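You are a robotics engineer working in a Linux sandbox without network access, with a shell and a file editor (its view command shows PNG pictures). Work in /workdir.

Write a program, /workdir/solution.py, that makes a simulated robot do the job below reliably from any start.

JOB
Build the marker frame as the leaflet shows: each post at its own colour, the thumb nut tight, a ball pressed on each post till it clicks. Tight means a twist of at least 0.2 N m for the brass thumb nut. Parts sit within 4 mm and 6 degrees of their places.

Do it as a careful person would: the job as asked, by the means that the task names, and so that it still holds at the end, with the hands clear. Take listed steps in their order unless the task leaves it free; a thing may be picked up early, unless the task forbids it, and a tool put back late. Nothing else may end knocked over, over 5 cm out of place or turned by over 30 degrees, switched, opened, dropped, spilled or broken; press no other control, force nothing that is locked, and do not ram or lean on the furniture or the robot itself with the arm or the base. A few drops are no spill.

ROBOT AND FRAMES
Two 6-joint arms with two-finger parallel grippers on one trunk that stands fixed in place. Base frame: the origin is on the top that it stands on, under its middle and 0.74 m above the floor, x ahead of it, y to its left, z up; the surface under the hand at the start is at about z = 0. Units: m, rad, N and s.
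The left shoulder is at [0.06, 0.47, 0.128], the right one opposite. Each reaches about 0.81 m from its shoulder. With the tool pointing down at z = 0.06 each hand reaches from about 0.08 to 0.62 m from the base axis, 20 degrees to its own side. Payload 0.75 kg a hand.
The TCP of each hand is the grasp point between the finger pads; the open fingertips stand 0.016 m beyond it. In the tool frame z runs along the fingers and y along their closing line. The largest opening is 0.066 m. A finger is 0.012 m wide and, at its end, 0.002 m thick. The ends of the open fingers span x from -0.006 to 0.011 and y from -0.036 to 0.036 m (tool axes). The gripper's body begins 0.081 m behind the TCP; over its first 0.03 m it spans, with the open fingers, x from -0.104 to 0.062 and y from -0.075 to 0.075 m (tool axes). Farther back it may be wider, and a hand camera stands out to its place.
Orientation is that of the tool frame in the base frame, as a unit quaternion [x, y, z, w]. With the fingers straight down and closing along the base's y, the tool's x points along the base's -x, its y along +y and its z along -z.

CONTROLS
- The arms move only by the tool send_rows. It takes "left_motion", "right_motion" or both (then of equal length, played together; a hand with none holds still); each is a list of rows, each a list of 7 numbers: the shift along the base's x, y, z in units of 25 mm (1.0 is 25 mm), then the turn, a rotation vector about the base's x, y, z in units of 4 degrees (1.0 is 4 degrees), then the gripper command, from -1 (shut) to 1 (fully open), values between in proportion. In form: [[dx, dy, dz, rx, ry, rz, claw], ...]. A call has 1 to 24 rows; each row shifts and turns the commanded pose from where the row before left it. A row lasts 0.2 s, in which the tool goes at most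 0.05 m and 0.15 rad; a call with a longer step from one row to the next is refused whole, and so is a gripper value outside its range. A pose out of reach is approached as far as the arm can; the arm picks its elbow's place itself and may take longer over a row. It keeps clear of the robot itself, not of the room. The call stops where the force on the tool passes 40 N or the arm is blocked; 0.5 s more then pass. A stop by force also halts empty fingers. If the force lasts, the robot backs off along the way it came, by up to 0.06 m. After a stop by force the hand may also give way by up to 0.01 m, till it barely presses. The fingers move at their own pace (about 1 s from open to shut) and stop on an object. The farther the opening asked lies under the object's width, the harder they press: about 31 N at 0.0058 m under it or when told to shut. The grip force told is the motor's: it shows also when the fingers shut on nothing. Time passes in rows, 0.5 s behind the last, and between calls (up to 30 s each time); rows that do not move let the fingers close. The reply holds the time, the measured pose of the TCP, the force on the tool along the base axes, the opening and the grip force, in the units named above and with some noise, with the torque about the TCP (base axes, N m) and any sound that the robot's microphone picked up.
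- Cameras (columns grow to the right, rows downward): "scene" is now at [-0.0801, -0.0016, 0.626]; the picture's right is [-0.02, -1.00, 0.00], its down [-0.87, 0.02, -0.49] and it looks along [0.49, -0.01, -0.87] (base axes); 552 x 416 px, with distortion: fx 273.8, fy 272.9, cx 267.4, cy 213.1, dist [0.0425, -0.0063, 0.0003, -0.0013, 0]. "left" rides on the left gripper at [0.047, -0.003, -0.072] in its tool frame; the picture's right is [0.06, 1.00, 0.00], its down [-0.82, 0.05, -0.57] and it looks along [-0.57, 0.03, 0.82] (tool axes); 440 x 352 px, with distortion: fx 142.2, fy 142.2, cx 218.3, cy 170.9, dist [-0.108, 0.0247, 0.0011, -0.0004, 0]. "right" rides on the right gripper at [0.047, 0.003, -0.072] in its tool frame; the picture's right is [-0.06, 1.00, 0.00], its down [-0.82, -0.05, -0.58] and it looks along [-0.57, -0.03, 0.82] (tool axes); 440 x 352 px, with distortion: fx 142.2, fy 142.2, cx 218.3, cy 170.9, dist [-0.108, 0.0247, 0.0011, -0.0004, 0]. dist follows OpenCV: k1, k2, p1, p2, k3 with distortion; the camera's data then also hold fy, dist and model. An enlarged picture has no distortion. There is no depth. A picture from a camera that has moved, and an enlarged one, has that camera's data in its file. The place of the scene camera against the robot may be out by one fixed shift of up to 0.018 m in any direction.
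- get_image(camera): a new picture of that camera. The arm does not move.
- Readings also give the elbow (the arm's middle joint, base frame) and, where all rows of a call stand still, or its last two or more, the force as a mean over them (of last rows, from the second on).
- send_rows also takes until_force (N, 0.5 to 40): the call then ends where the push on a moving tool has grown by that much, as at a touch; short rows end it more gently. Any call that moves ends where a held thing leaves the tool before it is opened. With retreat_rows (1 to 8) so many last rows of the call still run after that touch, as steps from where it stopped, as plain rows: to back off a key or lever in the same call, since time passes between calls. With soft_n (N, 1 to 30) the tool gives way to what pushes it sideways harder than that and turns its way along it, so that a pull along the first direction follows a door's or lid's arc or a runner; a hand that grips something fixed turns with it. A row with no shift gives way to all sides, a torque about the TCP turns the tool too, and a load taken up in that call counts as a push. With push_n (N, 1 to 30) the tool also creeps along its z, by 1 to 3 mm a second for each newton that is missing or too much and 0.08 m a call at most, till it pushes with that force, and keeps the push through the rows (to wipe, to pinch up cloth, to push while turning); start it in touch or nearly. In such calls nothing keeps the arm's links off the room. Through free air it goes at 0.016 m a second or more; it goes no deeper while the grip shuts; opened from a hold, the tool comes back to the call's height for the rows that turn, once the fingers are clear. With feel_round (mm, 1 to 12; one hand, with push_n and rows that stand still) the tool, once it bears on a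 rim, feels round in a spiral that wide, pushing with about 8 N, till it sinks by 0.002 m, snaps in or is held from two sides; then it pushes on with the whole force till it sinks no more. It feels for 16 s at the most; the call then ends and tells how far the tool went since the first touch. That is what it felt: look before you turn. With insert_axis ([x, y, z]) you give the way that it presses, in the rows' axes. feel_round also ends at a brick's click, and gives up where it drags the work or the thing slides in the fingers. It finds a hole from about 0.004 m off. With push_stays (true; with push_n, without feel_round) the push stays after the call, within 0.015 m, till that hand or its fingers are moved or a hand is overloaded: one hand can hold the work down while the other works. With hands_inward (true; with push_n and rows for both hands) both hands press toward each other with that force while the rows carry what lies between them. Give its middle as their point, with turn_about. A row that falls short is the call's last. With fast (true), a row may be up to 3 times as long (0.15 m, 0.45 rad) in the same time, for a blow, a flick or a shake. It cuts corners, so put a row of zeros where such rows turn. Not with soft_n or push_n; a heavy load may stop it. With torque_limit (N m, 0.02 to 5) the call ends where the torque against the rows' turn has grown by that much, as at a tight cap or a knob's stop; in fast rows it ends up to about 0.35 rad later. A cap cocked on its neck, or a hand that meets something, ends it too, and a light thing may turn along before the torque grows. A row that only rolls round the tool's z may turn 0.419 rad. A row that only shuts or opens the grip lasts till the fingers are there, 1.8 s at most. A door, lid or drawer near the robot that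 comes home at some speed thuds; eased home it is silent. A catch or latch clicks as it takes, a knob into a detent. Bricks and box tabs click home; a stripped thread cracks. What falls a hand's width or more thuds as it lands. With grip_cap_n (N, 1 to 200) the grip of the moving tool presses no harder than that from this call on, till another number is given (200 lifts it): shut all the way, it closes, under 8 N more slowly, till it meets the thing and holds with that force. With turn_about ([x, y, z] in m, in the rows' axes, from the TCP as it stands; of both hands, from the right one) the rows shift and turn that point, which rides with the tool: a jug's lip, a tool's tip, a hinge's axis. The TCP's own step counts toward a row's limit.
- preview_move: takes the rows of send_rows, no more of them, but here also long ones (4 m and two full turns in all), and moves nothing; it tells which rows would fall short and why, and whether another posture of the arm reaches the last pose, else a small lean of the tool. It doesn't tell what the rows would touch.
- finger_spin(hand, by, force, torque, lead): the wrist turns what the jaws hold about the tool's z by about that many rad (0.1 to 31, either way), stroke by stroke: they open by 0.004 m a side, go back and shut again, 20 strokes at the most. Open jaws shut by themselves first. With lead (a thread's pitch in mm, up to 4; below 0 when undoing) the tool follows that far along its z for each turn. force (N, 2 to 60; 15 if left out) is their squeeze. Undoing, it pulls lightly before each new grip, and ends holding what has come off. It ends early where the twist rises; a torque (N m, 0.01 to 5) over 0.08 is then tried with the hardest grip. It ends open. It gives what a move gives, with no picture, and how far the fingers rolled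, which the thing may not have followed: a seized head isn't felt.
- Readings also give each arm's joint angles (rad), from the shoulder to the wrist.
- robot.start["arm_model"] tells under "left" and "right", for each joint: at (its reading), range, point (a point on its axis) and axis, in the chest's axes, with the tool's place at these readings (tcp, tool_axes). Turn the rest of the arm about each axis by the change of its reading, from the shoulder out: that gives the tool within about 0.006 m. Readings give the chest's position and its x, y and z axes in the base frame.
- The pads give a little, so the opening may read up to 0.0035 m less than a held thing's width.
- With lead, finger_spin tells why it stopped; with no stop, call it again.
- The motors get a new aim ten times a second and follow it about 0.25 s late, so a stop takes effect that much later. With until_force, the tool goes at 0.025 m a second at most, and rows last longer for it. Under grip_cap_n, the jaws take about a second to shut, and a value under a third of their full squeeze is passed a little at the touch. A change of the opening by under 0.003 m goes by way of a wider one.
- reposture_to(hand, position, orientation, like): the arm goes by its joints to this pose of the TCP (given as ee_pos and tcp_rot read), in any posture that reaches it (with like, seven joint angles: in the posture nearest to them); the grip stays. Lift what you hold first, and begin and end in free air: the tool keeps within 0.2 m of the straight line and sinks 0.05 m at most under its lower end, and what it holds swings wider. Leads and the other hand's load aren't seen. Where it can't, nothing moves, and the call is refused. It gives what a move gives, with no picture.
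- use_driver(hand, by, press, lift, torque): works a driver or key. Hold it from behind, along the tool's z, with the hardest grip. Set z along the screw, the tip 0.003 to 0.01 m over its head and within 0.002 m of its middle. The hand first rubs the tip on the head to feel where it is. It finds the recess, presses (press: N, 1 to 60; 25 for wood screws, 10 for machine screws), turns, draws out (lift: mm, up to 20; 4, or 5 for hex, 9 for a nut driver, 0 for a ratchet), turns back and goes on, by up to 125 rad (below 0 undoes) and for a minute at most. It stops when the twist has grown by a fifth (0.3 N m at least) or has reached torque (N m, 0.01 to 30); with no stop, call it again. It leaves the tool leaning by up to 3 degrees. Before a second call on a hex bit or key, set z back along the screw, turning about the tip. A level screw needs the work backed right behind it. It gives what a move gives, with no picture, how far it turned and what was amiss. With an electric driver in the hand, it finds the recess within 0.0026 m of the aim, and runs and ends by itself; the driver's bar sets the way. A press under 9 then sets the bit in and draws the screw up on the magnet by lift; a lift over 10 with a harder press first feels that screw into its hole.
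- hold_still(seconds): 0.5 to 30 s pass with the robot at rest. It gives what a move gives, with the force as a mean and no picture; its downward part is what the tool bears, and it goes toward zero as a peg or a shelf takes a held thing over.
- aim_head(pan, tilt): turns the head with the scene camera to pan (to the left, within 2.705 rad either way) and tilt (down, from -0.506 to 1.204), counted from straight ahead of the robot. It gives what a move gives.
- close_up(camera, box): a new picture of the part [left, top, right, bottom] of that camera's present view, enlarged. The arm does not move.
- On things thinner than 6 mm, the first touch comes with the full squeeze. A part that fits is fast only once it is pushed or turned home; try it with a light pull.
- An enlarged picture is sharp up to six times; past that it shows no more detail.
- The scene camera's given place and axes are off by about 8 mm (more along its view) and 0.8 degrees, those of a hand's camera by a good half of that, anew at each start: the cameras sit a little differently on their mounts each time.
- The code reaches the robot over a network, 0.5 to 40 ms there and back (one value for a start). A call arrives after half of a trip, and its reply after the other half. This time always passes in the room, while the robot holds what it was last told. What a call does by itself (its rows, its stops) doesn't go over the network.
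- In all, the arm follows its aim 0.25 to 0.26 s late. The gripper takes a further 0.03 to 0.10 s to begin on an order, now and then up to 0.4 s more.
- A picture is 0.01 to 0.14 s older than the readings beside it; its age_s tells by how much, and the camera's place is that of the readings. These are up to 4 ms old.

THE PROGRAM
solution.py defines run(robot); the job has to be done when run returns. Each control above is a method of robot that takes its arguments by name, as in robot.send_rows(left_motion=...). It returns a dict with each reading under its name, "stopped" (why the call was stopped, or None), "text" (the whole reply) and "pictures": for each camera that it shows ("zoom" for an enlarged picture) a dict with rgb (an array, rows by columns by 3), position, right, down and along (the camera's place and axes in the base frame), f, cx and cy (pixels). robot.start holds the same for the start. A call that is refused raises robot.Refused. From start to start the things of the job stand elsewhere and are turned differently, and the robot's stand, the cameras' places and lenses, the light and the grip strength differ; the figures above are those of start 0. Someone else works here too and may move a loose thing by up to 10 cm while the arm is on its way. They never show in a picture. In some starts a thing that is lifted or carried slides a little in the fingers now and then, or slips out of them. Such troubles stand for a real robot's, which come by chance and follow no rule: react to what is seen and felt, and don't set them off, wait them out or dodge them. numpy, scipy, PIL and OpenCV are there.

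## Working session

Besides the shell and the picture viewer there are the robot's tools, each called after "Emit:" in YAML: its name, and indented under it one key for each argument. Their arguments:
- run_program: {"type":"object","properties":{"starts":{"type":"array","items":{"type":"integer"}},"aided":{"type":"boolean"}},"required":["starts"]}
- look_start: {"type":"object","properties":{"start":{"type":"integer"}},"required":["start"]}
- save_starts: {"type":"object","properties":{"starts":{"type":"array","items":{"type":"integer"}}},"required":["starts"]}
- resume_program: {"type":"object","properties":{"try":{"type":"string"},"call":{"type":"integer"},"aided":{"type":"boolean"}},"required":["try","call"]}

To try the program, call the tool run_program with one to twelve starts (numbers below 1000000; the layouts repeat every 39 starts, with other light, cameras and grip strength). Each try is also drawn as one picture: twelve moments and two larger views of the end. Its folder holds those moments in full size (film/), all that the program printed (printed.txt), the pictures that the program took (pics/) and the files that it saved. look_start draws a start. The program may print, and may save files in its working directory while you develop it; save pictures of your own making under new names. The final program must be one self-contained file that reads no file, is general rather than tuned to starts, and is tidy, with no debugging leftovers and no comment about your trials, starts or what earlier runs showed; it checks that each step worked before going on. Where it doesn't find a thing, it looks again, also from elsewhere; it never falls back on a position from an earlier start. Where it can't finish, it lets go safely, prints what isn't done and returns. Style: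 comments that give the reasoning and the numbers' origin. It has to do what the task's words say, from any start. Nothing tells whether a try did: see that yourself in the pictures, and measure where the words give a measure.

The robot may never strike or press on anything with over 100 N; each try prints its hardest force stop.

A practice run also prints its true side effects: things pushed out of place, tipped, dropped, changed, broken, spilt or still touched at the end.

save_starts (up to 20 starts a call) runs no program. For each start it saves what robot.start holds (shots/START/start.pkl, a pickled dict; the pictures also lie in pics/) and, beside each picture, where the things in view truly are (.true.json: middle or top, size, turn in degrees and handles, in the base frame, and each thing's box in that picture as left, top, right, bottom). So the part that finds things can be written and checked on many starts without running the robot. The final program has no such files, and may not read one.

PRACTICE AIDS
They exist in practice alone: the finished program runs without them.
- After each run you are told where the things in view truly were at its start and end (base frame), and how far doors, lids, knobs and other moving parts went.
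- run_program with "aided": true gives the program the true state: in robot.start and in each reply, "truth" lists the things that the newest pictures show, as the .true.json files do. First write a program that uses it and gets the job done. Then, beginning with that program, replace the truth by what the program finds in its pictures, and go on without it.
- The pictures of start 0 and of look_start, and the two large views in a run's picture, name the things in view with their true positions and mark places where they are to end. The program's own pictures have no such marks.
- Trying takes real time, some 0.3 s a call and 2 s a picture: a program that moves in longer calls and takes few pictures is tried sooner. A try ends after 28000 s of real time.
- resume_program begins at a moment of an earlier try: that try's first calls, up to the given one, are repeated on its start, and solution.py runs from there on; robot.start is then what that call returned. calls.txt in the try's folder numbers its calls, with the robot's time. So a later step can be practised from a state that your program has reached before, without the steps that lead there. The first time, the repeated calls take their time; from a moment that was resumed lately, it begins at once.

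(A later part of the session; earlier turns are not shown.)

```bash
cd /workdir && cat src/c_vision.py src/d_arm.py
```

```text
# ------------------------------------------------------------------- pictures

def ramp(value, zero, one):
    return np.clip((value - zero) / (one - zero), 0, 1)


# Hue, its tolerance (degrees), and the saturations over which a pixel goes from
# "not this paint" to "this paint". Bare wood shares the hue of yellow and
# brass but stays under a saturation of 0.42.
PAINTS = {"red": (0, 22, 0.25, 0.5), "blue": (222, 25, 0.2, 0.45), "yellow": (47, 18, 0.42, 0.62),
          "brass": (41, 20, 0.42, 0.62), "green": (100, 28, 0.3, 0.5)}


def likeness(colour, rgb, tinge=0.0):
    """From 0 to 1: how much white-balanced pixels look like the named surface.

    Paint seen at a grazing angle mirrors its surroundings and keeps only a
    tinge of its hue; `tinge` is the weight with which that counts as well.
    """
    shape = rgb.shape[:-1]
    hsv = cv2.cvtColor(np.float32(rgb).reshape(-1, 1, 3), cv2.COLOR_RGB2HSV)
    hue, saturation, value = (hsv[:, 0, i].reshape(shape) for i in range(3))
    saturation = saturation * value / (value + 6)  # near black, grain alone gives colour
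    if colour in PAINTS:
        middle, tolerance, low, high = PAINTS[colour]
        off = np.abs((hue - middle + 180) % 360 - 180)
        glare = 0.4 * tinge * (colour == "green") * ramp(saturation, 0.04, 0.1)  # on the level's glass
        return (ramp(off, tolerance, 0.6 * tolerance) * (ramp(saturation, low, high) + glare)
                + tinge * saturation * np.cos(off * DEG))
    if colour == "grey":
        # Grey picks up a bluish cast in the shade, while the mat is only faintly green.
        weight = np.interp(hue, (50, 100, 160, 210, 290, 340), (1, 1.7, 1.7, 0.5, 0.5, 1))
        return ramp(saturation * weight, 0.24, 0.05) * ramp(value, 40, 75)
    lightness = ramp(np.log(value + 10), np.log(15), np.log(265))
    return lightness if colour == "light" else 1 - lightness


class View:
    """A picture, its lens, and the pose of its camera (x right, y down, z along)."""

    def __init__(self, picture, gains=1.0):
        self.rgb = cv2.GaussianBlur(np.float32(picture["rgb"] * gains), (0, 0), 0.7)
        self.size = np.array(self.rgb.shape[1::-1])
        self.focal = np.array([picture["f"], picture.get("fy", picture["f"])])
        self.middle = np.array([picture["cx"], picture["cy"]]) - 0.5  # told from the corner
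        self.lens = np.array(picture.get("dist", np.zeros(5)), float)
        axes = np.array([picture["right"], picture["down"], picture["along"]]).T
        self.frame = pose(picture["position"], Rotation.from_matrix(axes).as_matrix())
        self.riders = []  # what moves with the camera and blocks its sight, in its frame

    @property
    def eye(self):
        return self.frame[:3, 3]

    def project(self, points):
        local = (points - self.eye) @ self.frame[:3, :3]
        plane = np.clip(local[..., :2] / np.maximum(local[..., 2:], 1e-4), -4, 4)
        if self.lens.any():
            k1, k2, p1, p2, k3 = self.lens
            x, y = plane[..., 0], plane[..., 1]
            r2 = x * x + y * y
            radial = 1 + r2 * (k1 + r2 * (k2 + r2 * k3))
            plane = np.stack([x * radial + 2 * p1 * x * y + p2 * (r2 + 2 * x * x),
                             y * radial + 2 * p2 * x * y + p1 * (r2 + 2 * y * y)], -1)
        return plane * self.focal + self.middle

    def rays(self, pixels):
        plane = (np.asarray(pixels, float) - self.middle) / self.focal
        plane = cv2.undistortPoints(plane.reshape(-1, 1, 2), np.eye(3), self.lens).reshape(plane.shape)
        return unit(np.concatenate([plane, np.ones_like(plane[..., :1])], -1)) @ self.frame[:3, :3].T

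    def at_height(self, pixels, height):
        rays = self.rays(pixels)
        return self.eye + rays * ((height - self.eye[2]) / np.minimum(rays[..., 2:], -1e-3))

    def pixel_size(self, point):
        return max((point - self.eye) @ self.frame[:3, 2], 0.03) / self.focal[0]

    def inside(self, pixels, margin=0):
        return np.all((pixels >= margin) & (pixels <= self.size - 1 - margin), axis=-1)

    def sample(self, pixels):
        pixels = np.float32(pixels)
        grid = pixels.reshape(-1, pixels.shape[-2], 2)
        rgb = cv2.remap(self.rgb, grid, None, cv2.INTER_LINEAR, borderMode=cv2.BORDER_REPLICATE)
        return rgb.reshape(*pixels.shape[:-1], 3)

    def unhidden(self, points, things):
        rays, reach = unit(points - self.eye), norm(points - self.eye)
        clear = np.ones(len(points), bool)
        for thing in [*things, *(rider.at(self.frame @ rider.frame) for rider in self.riders)]:
            clear &= thing.hit(self.eye, rays) > reach - 0.8 * MM
        return clear


# ------------------------------------------------------ fitting models to edges

class Outline:
    """The edges of a thing that a view should show, sampled every few pixels."""

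    def __init__(self, view, thing, others=(), spacing=4):
        self.view = view
        rows, colours = [np.zeros((0, 9))], []
        eye, turn = apply(inv(thing.frame), view.eye), thing.frame[:3, :3].T
        for solid in thing.solids:
            step = spacing * view.pixel_size(apply(thing.frame, solid.centre))
            for colour, edge in solid.edges(eye, step) if solid.traced else ():
                rows.append(np.hstack([apply(thing.frame, edge[:, :3]),
                                       edge[:, 3:6] @ turn, edge[:, 6:] @ turn]))
                colours += [colour] * len(edge)
        points, along, out = np.hsplit(np.vstack(rows), 3)
        pixels = view.project(points)
        normals = unit(view.project(points + 1e-4 * along) - pixels)[:, ::-1] * [1, -1]
        normals *= np.sign(np.sum(normals * (view.project(points + 1e-4 * out) - pixels), 1))[:, None]
        keep = view.inside(pixels, 3) & view.unhidden(points + 1e-4 * out, [thing, *others])
        self.points, self.pixels, self.normals = points[keep], pixels[keep], normals[keep]
        self.colours = np.array(colours, str)[keep]

    def search(self, reach):
        """Rates every pixel up to `reach` along each normal as that point's edge."""
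        side = 3  # pixels from an edge at which its two sides are judged
        self.steps = np.arange(-reach, reach + 1)
        steps = np.arange(-reach - side, reach + side + 1)
        strip = self.pixels[:, None] + steps[:, None] * self.normals[:, None]
        across = (self.normals[:, ::-1] * [1.2, -1.2])[:, None]
        rgb = sum(self.view.sample(strip + k * across) for k in (-1, 0, 1)) / 3
        slope = norm(rgb[:, 2:] - rgb[:, :-2])
        before, here, after = (slope[:, side - 1 + k:][:, :len(self.steps)] for k in (-1, 0, 1))
        self.offsets = self.steps + np.clip(
            0.5 * (after - before) / np.maximum(2 * here - before - after, 1e-3), -0.5, 0.5)
        self.rating = (here >= before) * (here >= after) * ramp(here, 2.5, 6) * here / (here + 12)
        self.rating *= np.maximum(self.contrast(rgb[:, :-2 * side], rgb[:, 2 * side:]), 0)

    def contrast(self, inner, outer):
        """From -1 to 1: how much more the inner side has the colour of each point's solid."""
        fall = np.zeros(inner.shape[:2])
        for colour in set(self.colours):
            mine = self.colours == colour
            on, off = inner[mine], outer[mine]
            if colour == "shiny":  # bare metal may be lighter or darker than what is behind it
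                fall[mine] = 8 * norm(on - off) / (norm(on + off) + 20) - 0.25
            else:
                fall[mine] = likeness(colour, on, 1) - likeness(colour, off, 1)
                fall[mine] /= 0.4 if colour in PAINTS else 0.15
                fall[mine] -= colour == "black"  # which takes more than a shadow's darkness
        return np.clip(fall - 0.05, -1, 1)

    def match(self, moved, spread):
        """For points shifted by `moved` pixels: the nearest good edges and their ratings."""
        rating = self.rating * np.exp(-0.5 * ((self.offsets - moved[:, None]) / spread) ** 2)
        best = np.arange(len(moved)), rating.argmax(1)
        return self.offsets[best], rating[best]

    def slopes(self, about):
        """Pixels along the normals for each shift, and each turn about a point."""
        arms = self.points - about
        moves = [np.broadcast_to(e, arms.shape) for e in np.eye(3)]
        moves += [np.cross(e, arms) for e in np.eye(3)]
        pixels = self.view.project(self.points + 1e-6 * np.array(moves))
        return np.sum((pixels - self.pixels) * self.normals, -1).T / 1e-6


class Fit:
    """Moves a guess till its edges lie on those in the views.

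    `doubt` holds the standard deviations of the guess: three of shift, then
    three of turn. The result is the `thing`, the `count` of edge points that
    found their edge, their share of all (`support`), and a `merit` that also
    charges for the rest, so that different guesses can be compared.
    """

    def __init__(self, views, guess, doubt, others=()):
        state = np.zeros(6)  # in units of the doubt
        self.thing = guess
        for attempt in range(5):
            self.support, self.count, self.merit = 0.0, 0, -np.inf
            outlines = [Outline(view, self.thing, others) for view in views]
            outlines = [outline for outline in outlines if len(outline.points)]
            if sum(len(outline.points) for outline in outlines) < 8:
                return
            slopes = np.vstack([outline.slopes(self.thing.place) for outline in outlines]) * doubt
            spread = np.clip(np.percentile(norm(slopes), 80), 2, 22) if attempt == 0 else 2.0
            for outline in outlines:
                outline.search(int(2.5 * spread) + 2)
            edges = outlines[0]
            edges.rating = np.vstack([outline.rating for outline in outlines])
            edges.offsets = np.vstack([outline.offsets for outline in outlines])
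            step, weights, misses = self.settle(edges, slopes, state, spread)
            state = state + step
            self.thing = guess.at(nudged(guess.frame, doubt * state))
            found = (weights > 0.08) & (np.abs(misses) < 1.2)
            self.support, self.count = found.mean(), found.sum()
            self.merit = self.count - 0.7 * np.sum(~found)
            if attempt and np.abs(slopes @ step).max() < 1.0:
                break

    @staticmethod
    def settle(edges, slopes, state, spread):
        """Weighted least squares, looking for edges in an ever narrower band."""
        step = np.zeros(6)
        for width in np.geomspace(1.5 * spread, 1.0, 6 + int(spread)):
            offsets, weights = edges.match(slopes @ step, width)
            weighted = slopes.T * weights / width ** 2
            step = np.linalg.solve(weighted @ slopes + np.eye(6), weighted @ offsets - state)
        return step, weights, offsets - slopes @ step


def doubts(across, along, lean, spin):
    """Standard deviations for Fit from mm across and along z and degrees of lean and spin."""
    return np.array([across * MM, across * MM, along * MM, lean * DEG, lean * DEG, spin * DEG])


def lattice(reach, step, axes=(EX, EY)):
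    """Shifts of up to `reach` mm in steps of `step` mm."""
    ticks = np.arange(-(reach // step), reach // step + 1) * step * MM
    return np.array(list(itertools.product(ticks, repeat=len(axes)))) @ np.array(axes)


def seek(view, thing, reach, step, others=(), axes=(EX, EY)):
    """A coarse search over a lattice of shifts: the best merit, and the thing put there.

    Each outline point adds its contrast less 0.4, so that of two shapes the
    one wins that explains more edges, and one that claims edges in vain loses.
    """
    outline, shifts = Outline(view, thing, others, spacing=6), lattice(reach, step, axes)
    if len(outline.points) < 5:
        return -np.inf, thing
    pixels = view.project(outline.points[:, None] + shifts)
    side = outline.normals[:, None] * max(2.0, 0.8 * step * MM / view.pixel_size(thing.place))
    contrast = outline.contrast(view.sample(pixels - side), view.sample(pixels + side))
    merits = np.sum(contrast - 0.4, axis=0) - 10 * norm(shifts)
    return merits.max(), thing.at(shifted(thing.frame, shifts[merits.argmax()]))


def locate(views, guesses, reach, step, doubt, others=(), axes=(EX, EY), favour=0.0):
    """The best fit that comes of some guesses, each up to `reach` mm off.

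    The first guess is the likeliest: another must beat it by the share `favour` of its points.
    """
    first, *rest = (seek(views[0], guess, reach, step, others, axes) for guess in guesses)
    ranked = [first, *sorted(rest, key=lambda found: -found[0])[:4]]
    fits = [Fit(views, guess, doubt, others) for _, guess in ranked]
    return max(fits, key=lambda fit: fit.merit + favour * fit.count * (fit is fits[0]))


# ------------------------------------------------------------------- the arms

WIDE = 66 * MM
ROW_UNITS = np.array([25 * MM] * 3 + [4 * DEG] * 3)
CRANK = np.arctan2(0.06, 0.3)  # the elbow lies 0.06 m ahead of the 0.3 m upper arm's line
# Friction gives each joint a dead band. These are its half widths, measured by
# stepping to and fro, in rad; the shoulder's is per metre of reach.
DEAD_BAND = np.array([1.6, 23, 3.8, 1.4, 1.7, 1.6]) * 1e-3


class Setback(Exception):
    """A step did not go as planned, and the table has to be looked at anew."""


def close_up(robot, camera, view, points, gains):
    """An enlarged picture that frames the points, as the camera's plain view has them."""
    pixels = np.clip(view.project(points), 0, view.size)
    low, high = pixels.min(0), pixels.max(0)
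    size = view.size * np.clip(np.max((high - low) / view.size), 1 / 6, 1)
    corner = np.clip((low + high - size) / 2, 0, view.size - size)
    box = [int(round(edge)) for edge in (*corner, *(corner + size))]
    return View(robot.close_up(camera=camera, box=box)["pictures"]["zoom"], gains)


class Arm:
    """One arm. Poses are true ones: the read joints plus their calibrated offsets."""

    def __init__(self, robot, side):
        self.robot, self.side = robot, side
        model, chest = robot.start["arm_model"][side], np.array(robot.start["chest position"])
        chain = np.array([*model["point"][1::2], model["tcp"]]) + chest
        self.shoulder = chain[0]
        self.upper, self.fore, self.hand = norm(np.diff(chain, axis=0))
        self.limits = np.delete(model["range"], 2, axis=0)
        tool = pose(chain[-1], Rotation.from_matrix(np.transpose(model["tool_axes"])).as_matrix())
        self.joints = self.aim = self.inverse(tool)  # as read, and as ordered
        self.offsets = np.zeros(6)
        self.camera = View(robot.start["pictures"][side])
        self.mount = self.told_mount = inv(tool) @ self.camera.frame
        self.gains = 1.0
        self.jaws = self.width = robot.start[side + "_gripper_width"]  # as ordered, and as read
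        self.held = None  # a thing in the tool's frame
        self.heard, self.upthrust = "", 0.0

    def forward(self, joints):
        waist = rot(EZ * joints[0])
        upper = waist @ rot(EY * (joints[1] + CRANK))
        fore = waist @ rot(EY * (joints[1] + joints[2]))
        turn = fore @ rot(EZ * joints[3]) @ rot(EY * joints[4]) @ rot(EZ * joints[5])
        links = self.upper * upper + self.fore * fore + self.hand * turn
        return pose(self.shoulder + links[:, 2], turn)

    def inverse(self, tool):
        """Joint angles with the elbow up; out of reach, the arm comes out straight."""
        wrist = tool[:3, 3] - self.hand * tool[:3, 2] - self.shoulder
        bend = np.arccos(np.clip((wrist @ wrist - self.upper ** 2 - self.fore ** 2)
                                 / (2 * self.upper * self.fore), -1, 1))
        upper = np.arctan2(norm(wrist[:2]), wrist[2]) - np.arctan2(
            self.fore * np.sin(bend), self.upper + self.fore * np.cos(bend))
        waist = np.arctan2(wrist[1], wrist[0])
        rest = (rot(EZ * waist) @ rot(EY * (upper + bend))).T @ tool[:3, :3]
        return np.array([waist, upper - CRANK, bend + CRANK, np.arctan2(rest[1, 2], rest[0, 2]),
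                         tilt(rest), np.arctan2(rest[2, 1], -rest[2, 0])])

    @property
    def tool(self):
        return self.forward(self.joints + self.offsets)

    @property
    def load(self):
        return self.held.at(self.tool @ self.held.frame)

    def band(self, joints):
        reach = norm((self.forward(joints)[:3, 3] - self.shoulder)[:2])
        return DEAD_BAND * [1, min(reach, 0.55), 1, 1, 1, 1]

    def read(self, reply):
        turn = Rotation.from_quat(reply[self.side + "_tcp_rot"]).as_matrix()
        self.joints = self.inverse(pose(reply[self.side + "_ee_pos"], turn))
        if reply["stopped"]:
            self.aim = self.joints
        self.width = reply[self.side + "_gripper_width"]
        self.upthrust = reply[self.side + "_ft_force"][2]
        self.heard += "".join(row for row in reply["text"].splitlines() if row.startswith("heard"))
        if self.held and self.width < 0.5 * GRIPS[self.held.kind].width * MM:
            kind, self.held = self.held.kind, None
            raise Setback(f"the fingers have lost the {kind}")
        return reply

    def rebase(self, share=1.0):
        """Puts a miss that friction does not explain down to sag, so the next move makes it up."""
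        lead, band = self.aim - self.joints, self.band(self.joints)
        self.aim = self.aim - share * (lead - np.clip(lead, -band, band))

    def send(self, steps, **options):
        """Sends steps of the tool, a row each. Returns why they were stopped, if they were."""
        rows = [[*map(float, step / ROW_UNITS), float(2 * self.jaws / WIDE - 1)] for step in steps]
        for first in range(0, len(rows), 24):
            motion = {self.side + "_motion": rows[first:first + 24]}
            if stopped := self.read(self.robot.send_rows(**motion, **options))["stopped"]:
                return stopped
        return None

    def follow(self, path):
        """Plays joint angles, a row each, leading every joint by its dead band."""
        last, lead, tools = self.joints, np.zeros(6), [self.forward(self.aim)]
        for joints in path - self.offsets:
            lead = np.clip(lead + (joints - last) / 1e-3, -1, 1)
            last, self.aim = joints, joints + lead * self.band(joints)
            tools.append(self.forward(self.aim))
        stopped = self.send([gap(a, b) for a, b in zip(tools, tools[1:])])
        if stopped:
            raise Setback(f"the {self.side} arm was stopped: {stopped}")

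    def line(self, start, goal, pace):
        """Joint angles along a straight line, `pace` mm or 5 degrees apart."""
        step = gap(start, goal)
        count = int(max(norm(step[:3]) / (pace * MM), norm(step[3:]) / (5 * DEG))) + 1
        return np.array([self.inverse(nudged(start, step * (i + 1) / count)) for i in range(count)])

    def glide(self, goal, pace=12):
        self.follow(self.line(self.tool, goal, pace))

    def home_in(self, goal, within, pace=8):
        """Goes straight to a pose in free air, and corrects till it is `within` so many mm.

        Every move lands about 0.5 mm off at random, so only part of a miss is made up.
        Friction alone reads as up to 7 N; at twice that the hand bears on something.
        """
        for _ in range(6):
            self.glide(goal, pace)
            if self.upthrust > 14:
                break
            self.rebase(0.6)
            if norm(gap(self.tool, goal)[:3] * [1, 1, 0.5]) < within * MM:
                break

    def press(self, force, rows=8, **options):
        self.send([np.zeros(6)] * rows, push_n=force, insert_axis=[0, 0, -1], **options)
        self.rebase()

    def roll(self, to, pace=0.4, **options):
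        """Turns the last joint alone to an angle, `pace` rad a row at most."""
        angle = to - self.joints[5]
        count = int(abs(angle) / pace) + 1
        step = np.r_[0, 0, 0, self.forward(self.aim)[:3, 2] * angle / count]
        self.aim = self.aim + np.r_[np.zeros(5), angle]
        return self.send([step] * count, **options)

    def grip(self, opening):
        self.jaws = min(opening, WIDE)
        self.send([np.zeros(6)])

    def look(self, *sights):
        """A picture for each set of points, enlarged to frame them."""
        self.read(self.robot.hold_still(seconds=0.5))  # the joints creep just after a move
        self.camera.frame = self.tool @ self.mount
        views = [close_up(self.robot, self.side, self.camera, points, self.gains) for points in sights]
        for view in views:
            view.frame, view.riders = self.camera.frame, [fingers(self.width).at(inv(self.mount))]
        return views
```

```bash
cd /workdir && cat src/e_planning.py src/f_calibration.py
```

```text
# ------------------------------------------------------------------- planning

def cloud(x, y, z, step):
    """Points that fill a box given in mm."""
    ticks = [np.linspace(a, b, int(np.ceil(abs(b - a) / step)) + 1) for a, b in (x, y, z)]
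    return np.array(list(itertools.product(*ticks))) * MM


def filled(thing, margin):
    """Points that fill a thing's bounding box, grown by `margin` mm."""
    corners = thing.at(pose()).bounds(margin) / MM
    return apply(thing.frame, cloud(*zip(corners[0], corners[-1]), 15))


@functools.cache
def hand_cloud(opening):
    """Points on the hand in the tool's frame. The body's spans are those of its data sheet."""
    half, points = opening / 2 / MM, []
    for z in np.arange(16, -81, -6):
        front, back, thick = (np.interp(z, (-50, -16, 16), sizes)
                              for sizes in ((26, 14.5, 8.3), (-26, -13.4, -1.7), (22, 16.5, 2)))
        points += [cloud((back, front), (side * half, side * (half + thick)), (z, z), 9)
                   for side in (1, -1)]
    return np.vstack([*points,
                      cloud((32, 62), (-15, 15), (-68, -81), 10),  # camera
                      cloud((-35, 35), (-75, 75), (-81, -111), 12),  # rail
                      cloud((-104, 62), (-30, 30), (-81, -111), 12),  # bracket
                      cloud((-45, 45), (-45, 45), (-111, -240), 30)])  # motor and wrist


class Relief:
    """The height of whatever stands on the table, as a map of 2 mm cells.

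    The hand always comes and goes vertically, so a pose that clears the map
    can also be approached and left.
    """
    CELL, CORNER, SHAPE = 2 * MM, np.array([-0.2, -0.9]), (450, 900)

    def __init__(self, things, clutter):
        heights = clutter.copy()
        for thing in things:
            cells = np.array(self.cells(thing.bounds(2)))
            window = tuple(slice(low, high + 1) for low, high in zip(cells.min(1), cells.max(1)))
            ground = self.ground(window)
            eye = np.array([*thing.place[:2], 100.0])  # so far up that the rays are vertical
            tops = eye[2] - thing.hit(eye, unit(ground.reshape(-1, 3) - eye))
            heights[window] = np.maximum(heights[window], tops.reshape(ground.shape[:2]))
        self.bare, self.tight, self.roomy = heights, grown(heights, 1), grown(heights, 6)

    @classmethod
    def ground(cls, window=np.s_[:450, :900]):
        flat = np.moveaxis(np.mgrid[window], 0, -1) * cls.CELL + cls.CORNER
        return np.dstack([flat, np.zeros(flat.shape[:2])])

    @classmethod
    def cells(cls, points):
        cells = np.rint((points[..., :2] - cls.CORNER) / cls.CELL).astype(int)
        return tuple(np.moveaxis(np.clip(cells, 0, np.array(cls.SHAPE) - 1), -1, 0))

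    def clearance(self, points):
        """The least height of the points over the map, and over all within 12 mm of them."""
        cells = self.cells(points)
        return (points[:, 2] - self.tight[cells]).min(), (points[:, 2] - self.roomy[cells]).min()

    def crowding(self, points):
        """A cost for the hand's points being near things; infinite if they touch any."""
        cells = self.cells(points)
        if np.any(points[:, 2] < self.tight[cells]):
            return np.inf
        return 0.3 * np.sqrt(np.sum(points[:, 2] < self.roomy[cells] + 10 * MM))


def grown(image, cells):
    return cv2.dilate(image, cv2.getStructuringElement(cv2.MORPH_ELLIPSE, (2 * cells + 1,) * 2))


def strain(arm, tool):
    """A cost for a pose near the arm's limits or its singular postures; infinite beyond them."""
    joints = arm.inverse(tool) - arm.offsets
    low = np.maximum(arm.limits[:, 0] + 0.1, [-2.2, -1.2, 0.45, -1.9, 0.35, -3])
    high = np.minimum(arm.limits[:, 1] - 0.1, [2.2, 1.2, 2.8, 1.9, 3, 3])
    room = np.minimum(joints - low, high - joints)
    if room.min() < 0:
        return np.inf
    return np.sum(ramp(room, 0.4, 0) ** 2) * 2 + 0.5 * joints[3] ** 2 + 0.03 * joints[5] ** 2


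def sweep(arm, start, end):
    """Joint angles between two postures, at most 30 mm and 0.1 rad of the tool apart."""
    tools = [arm.forward(joints) for joints in np.linspace(start, end, 9)]
    steps = np.array([gap(a, b) for a, b in zip(tools, tools[1:])])
    count = int(8 * max(norm(steps[:, :3]).max() / (30 * MM), norm(steps[:, 3:]).max() / 0.1)) + 1
    return np.linspace(start, end, count + 1)[1:]


def raised(arm, tool, height):
    """The pose lifted to a height, and drawn toward the shoulder if that is out of reach."""
    tool = shifted(tool, EZ * max(height - tool[2, 3], 0))
    wrist = tool[:3, 3] - arm.hand * tool[:3, 2] - arm.shoulder
    most = np.sqrt(max((0.983 * (arm.upper + arm.fore)) ** 2 - wrist[2] ** 2, 0.01))
    return shifted(tool, -unit(wrist * [1, 1, 0]) * max(norm(wrist[:2]) - most, 0))


def tucked(arm, waist):
    """The posture with the hand 0.25 m out and 0.25 m up, above everything on the table."""
    return arm.inverse(pointing_down(arm.shoulder * [1, 1, 0] + 0.25 * (heading(waist) + EZ), waist))


def travel(arm, goal, relief):
    """Up, across and down to a pose, no higher than it takes to pass 20 mm over everything."""
    points = hand_cloud(max(arm.jaws, arm.width))
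    if arm.held:
        points = np.vstack([points, filled(arm.held, 5)])
    start = arm.tool
    for height in np.arange(max(start[2, 3], goal[2, 3]), 0.26, 15 * MM).tolist() + [None]:
        first, last = (raised(arm, end, height or 0.22) for end in (start, goal))
        stops = [arm.inverse(first), arm.inverse(last)]
        # A wide swing at full reach would pass over what stands beside the job.
        if height is None or stops[0][0] * stops[1][0] < 0:
            stops[1:1] = [tucked(arm, stop[0]) for stop in stops]
        across = np.vstack([sweep(arm, a, b) for a, b in zip(stops, stops[1:])])
        fine = np.vstack([np.linspace(a, b, 4) for a, b in zip([stops[0], *across], across)])
        if min(relief.clearance(apply(arm.forward(joints), points))[1] for joints in fine) > 20 * MM:
            break
    arm.follow(np.vstack([arm.line(start, first, 20), across, arm.line(last, goal, 20)]))
    arm.rebase()
    if norm(gap(arm.tool, goal)[:3]) > 4 * MM:
        arm.home_in(goal, 3)


def park(arm, relief):
    """Clears the job and the head's view: an empty hand swings out to its own side as well."""
    goal = arm.forward(tucked(arm, arm.joints[0] if arm.held else np.sign(arm.shoulder[1]) * 1.1))
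    if norm(gap(arm.tool, goal)[:3]) > 30 * MM:
        travel(arm, goal, relief)


Move = collections.namedtuple("Move", "cost arm thing held rest", defaults=[None] * 4)
NO_MOVE = Move(np.inf)
YAWS = np.arange(-180, 180, 15) * DEG
LEANS = np.array([-45, -38, -25, -12, 0, 12, 22, 32, 42, 50]) * DEG
JAW_ROOM = 14 * MM  # by so much the jaws are wider than a thing while they come and go
PAD = np.array([2.5, 0, 10.5]) * MM  # the spot between the pads that a thing is pinched at
REGRASP = 5  # the cost of setting a thing down and taking it up again


def cheapest(ways, default=None):
    return min(ways, key=lambda way: way[0], default=default)


def grasps(arm, thing, relief, failed):
    """The cheapest Move for each distinct way of holding a thing.

    Tool poses near `failed` ones cost more, so that a retry differs.
    """
    grip, found = GRIPS[thing.kind], {}
    hand = hand_cloud(grip.width * MM + JAW_ROOM)
    for (rank, spot), yaw, lean in itertools.product(enumerate(grip.spots), YAWS, LEANS):
        turn = pointing_down(thing.place, yaw, lean)[:3, :3]
        if thing.kind == "bar":
            closing = thing.frame[:3, 1] * np.sign(turn[:, 1] @ thing.frame[:3, 1])
        else:
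            closing = unit(turn[:, 1] - (turn[:, 1] @ thing.axis) * thing.axis)
        if closing @ turn[:, 1] < np.cos(14 * DEG):
            continue
        turn = rot(swing(turn[:, 1], closing)) @ turn
        pad = PAD * EZ if thing.kind == "nut" and not lean else PAD  # on the wrist's axis
        tool = pose(apply(thing.frame, np.multiply(spot, MM)) - turn @ pad, turn)
        cost = strain(arm, tool) + strain(arm, shifted(tool, 30 * MM * EZ))
        if cost < np.inf:
            # A thin or low thing is pinched a little above its spot, to spare the table.
            rise = np.clip(1.5 * MM - relief.clearance(apply(tool, hand))[0], 0, 4 * MM)
            tool = shifted(tool, rise * EZ)
            cost += relief.crowding(apply(tool, hand)) + 2 * rank + 0.5 * rise / MM + lean ** 2
            for miss in (gap(tool, other) for other in failed):
                cost += (norm(miss[:3]) < 20 * MM) * (1 + 2 * (norm(miss[3:]) < 40 * DEG))
            held = thing.at(inv(tool) @ thing.frame)
            way = rank, lean, held.frame[0, 0 if thing.kind == "bar" else 2] > -0.01
            found[way] = cheapest([found.get(way, NO_MOVE), Move(cost, arm, thing, held)])
    return sorted((move for move in found.values() if move.arm), key=lambda move: move.cost)


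def centred(held):
    """A thing in the tool's frame, as the shut jaws leave it: midway and square between them."""
    spot = apply(held.frame, np.multiply(GRIPS[held.kind].spots[0], MM))
    if held.kind == "bar":
        turn = swing(held.frame[:3, 1], EY * np.sign(held.frame[1, 1]))
    else:
        turn = swing(held.axis, unit(held.axis * [1, 0, 1])) * (held.kind != "ball")
    return held.at(shifted(turned(held.frame, turn, spot), -EY * spot[1]))


def placement(arm, held, goal, relief, on_table=False):
    """The cheapest (cost, pose) for a held thing, among the spins that its goal allows."""
    hand, best = hand_cloud(GRIPS[held.kind].width * MM + JAW_ROOM), (np.inf, goal)
    for spin in YAWS if on_table or held.kind != "bar" else [0]:
        frame = turned(goal, spin * EZ, apply(goal, held.solids[0].centre))
        tool = frame @ inv(held.frame)
        cost = strain(arm, tool) + strain(arm, shifted(tool, 30 * MM * EZ))
        if cost < best[0] and not (on_table and relief.roomy[relief.cells(filled(held.at(frame), 0))].any()):
            best = cheapest([best, (cost + relief.crowding(apply(tool, hand)), frame)])
    return best


def awkwardness(held):
    """A cost for seating a part that is held so; infinite where it cannot be done."""
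    lean = np.arctan2(-held.axis[0], -held.axis[2])
    # The nut has to turn about the wrist's axis, and the camera has to see a ball's stem.
    if held.kind == "nut" and abs(lean) > 5 * DEG or held.kind == "ball" and lean < 0:
        return np.inf
    return 4 * (lean - GRIPS[held.kind].lean * DEG) ** 2


def setting_down(move, angle, spot, relief):
    """The Move continued to where the thing rests on the table, at a tilt in degrees."""
    thing = move.held.at(pointing_down(spot, 0) @ move.held.frame)
    # A squat part rocks into place by itself, which spares the hand a steep lean.
    slack = {("nut", 0): 22, ("nut", 90): 6, ("level", 0): 22, ("level", 90): 15}.get((thing.kind, angle), 0)
    lean = tilt(thing.frame) / DEG - angle
    angle = (angle + np.sign(lean) * np.clip(abs(lean) - 28, 0, slack)) * DEG
    axis = np.cos(angle) * EZ + np.sin(angle) * unit(thing.axis * [1, 1, 0])
    thing = thing.at(turned(thing.frame, swing(thing.axis, axis), spot)).resting(spot)
    cost, rest = placement(move.arm, move.held, thing.frame, relief, on_table=True)
    return move._replace(cost=move.cost + cost, rest=rest)


def settled(thing):
    """A thing that is let go on the table, as it comes to rest."""
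    angle = min(RESTS[thing.kind], key=lambda angle: abs(angle * DEG - tilt(thing.frame))) * DEG
    axis = np.cos(angle) * EZ + np.sin(angle) * unit(thing.axis * [1, 1, 0])
    spot = apply(thing.frame, thing.solids[0].centre) * [1, 1, 0]
    return thing.at(turned(thing.frame, swing(thing.axis, axis), spot)).resting(spot)


def steady_tilts(kind):
    """The tilts at which a part can be left on the table; a post would topple if stood up."""
    return RESTS[kind][kind in POST_LENGTHS:3]


class Planner:
    """Finds the first Move on a part's way to its seat.

    Where no arm can take it there at once, it is set down on the way: within
    the other arm's reach, or turned by the quarter turn that a wrist can lean.
    """

    def __init__(self, arms, relief, failed):
        self.arms, self.relief, self.failed = arms, relief, failed

    def spots(self):
        """Well spaced free places on the table, roomy ones that both arms reach first."""
        ground, spots = Relief.ground(), []
        room = cv2.distanceTransform(np.uint8(self.relief.bare <= 0), cv2.DIST_L2, 5) * Relief.CELL
        far = np.max([norm((ground - arm.shoulder)[..., :2]) for arm in self.arms], axis=0)
        rank = np.where((room > 28 * MM) & (ground[..., 0] > 0.06), far - 4 * np.minimum(room, 0.05), np.inf)
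        while len(spots) < 14 and rank.min() < np.inf:
            spots.append(ground[np.unravel_index(rank.argmin(), rank.shape)])
            rank[norm(ground - spots[-1]) < 0.07] = np.inf
        return spots

    def route(self, thing, seat, stops, bound=np.inf, first=True):
        """The cheapest way with at most so many stops, if it costs under `bound`."""
        moves = [move for arm in self.arms for move in grasps(arm, thing, self.relief, self.failed)]
        best = Move(bound)
        for move in moves:
            if (cost := move.cost + awkwardness(move.held)) < best.cost:
                cost += placement(move.arm, move.held, seat, self.relief)[0]
                best = cheapest([best, move._replace(cost=cost)])
        if not stops:
            return best
        # A stop leaves the thing more upright; only the first may just get it out of a tight place.
        now, tilts = tilt(thing.frame) / DEG, steady_tilts(thing.kind)
        for angle in [tilts[0], *(angle for angle in tilts[1:] if angle < now + (15 if first else -15))]:
            ways = (cheapest((setting_down(move, angle, spot, self.relief) for move in moves
                              if move.cost + REGRASP < best.cost), NO_MOVE) for spot in self.spots)
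            for way in itertools.islice((way for way in ways if way.cost < np.inf), 10 if stops == 1 else 4):
                if (cost := way.cost + REGRASP) + 1 < best.cost:
                    onward = self.route(settled(thing.at(way.rest)), seat, stops - 1, best.cost - cost - 1, False)
                    if onward.arm:
                        best = way._replace(cost=cost + onward.cost)
        return best


# ---------------------------------------------------------------- calibration

def finger_shot(arm):
    arm.camera.frame = arm.told_mount
    view = close_up(arm.robot, arm.side, arm.camera, CUBE * [25, 52, 20] * MM, 1.0)
    view.frame = arm.told_mount
    return view


def find_mount(arm, shots):
    """Where the camera sits on the hand, from how it sees the fingertips.

    In the mean of shots from several poses the fingers stand out from any background.
    """
    view, hand = copy.copy(shots[0]), fingers(arm.width)
    view.rgb = np.mean([shot.rgb for shot in shots], axis=0)
    for reach, step in ((18, 2), (3, 0.75)):
        _, hand = seek(view, hand, reach, step, axes=view.frame[:3, :3].T)
    fit = Fit([view], hand, doubts(1.5, 1.5, 0.4, 0.4))
    if fit.support < 0.7:
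        raise Setback(f"the {arm.side} camera does not make out its fingers")
    return inv(fit.thing.frame) @ arm.told_mount


def viewpoints(arm, target):
    """Four different postures from which the hand points at a target, 0.2 m or more up."""
    way = (target - arm.shoulder) * [1, 1, 0]
    ahead, far = unit(way), min(norm(way) - 0.06, 0.52)
    for reach, aside, height, spin in ((far - 0.04, 0, 0.19, 0),
                                       (far, 0.09, 0.2, 50), (far, -0.09, 0.2, -50),
                                       (np.clip(far - 0.2, 0.22, 0.4), 0, 0.26, 0)):
        place = arm.shoulder * [1, 1, 0] + reach * ahead + aside * np.cross(EZ, ahead) + height * EZ
        tool = pointing_down(place, np.arctan2(way[1], way[0]) - spin * DEG)
        yield turned(tool, 0.85 * swing(-EZ, unit(target - place)), place)


def calibrate(sightings, mounts, plate):
    """Finds the joint offsets, camera mounts and plate pose that explain all sightings.

    A sighting is (arm, read joints, the plate's pose in the camera's frame). The
    plate lies flat on the table, which ties down the heights and the tilts.
    Returns the plate's pose, and by how much each sighting still misses it.
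    """
    arms = list(mounts)
    # How far each unknown may be off: the plate's x, y and heading as the head
    # saw it, then per arm six joints and the mount as the fingertips gave it.
    scale = np.r_[12 * MM, 12 * MM, DEG, np.tile(np.r_[[2 * DEG] * 6, doubts(0.3, 0.3, 0.4, 0.4)], len(arms))]

    def misfit(state):
        shift, spin, rest = np.split(state * scale, [2, 3])
        frame = nudged(plate, np.r_[shift, 0, 0, 0, spin])
        for arm, (offsets, mount) in zip(arms, rest.reshape(-1, 2, 6)):
            arm.offsets, arm.mount = offsets, nudged(pose(), mount) @ mounts[arm]
        misses = np.array([gap(frame, arm.forward(joints + arm.offsets) @ arm.mount @ seen)
                           for arm, joints, seen in sightings])
        return np.r_[state, np.ravel(misses / doubts(0.5, 0.5, 0.2, 0.15))], frame, norm(misses[:, :3])

    state = least_squares(lambda state: misfit(state)[0], np.zeros(len(scale)), loss="soft_l1", f_scale=3).x
    return misfit(state)[1:]
```

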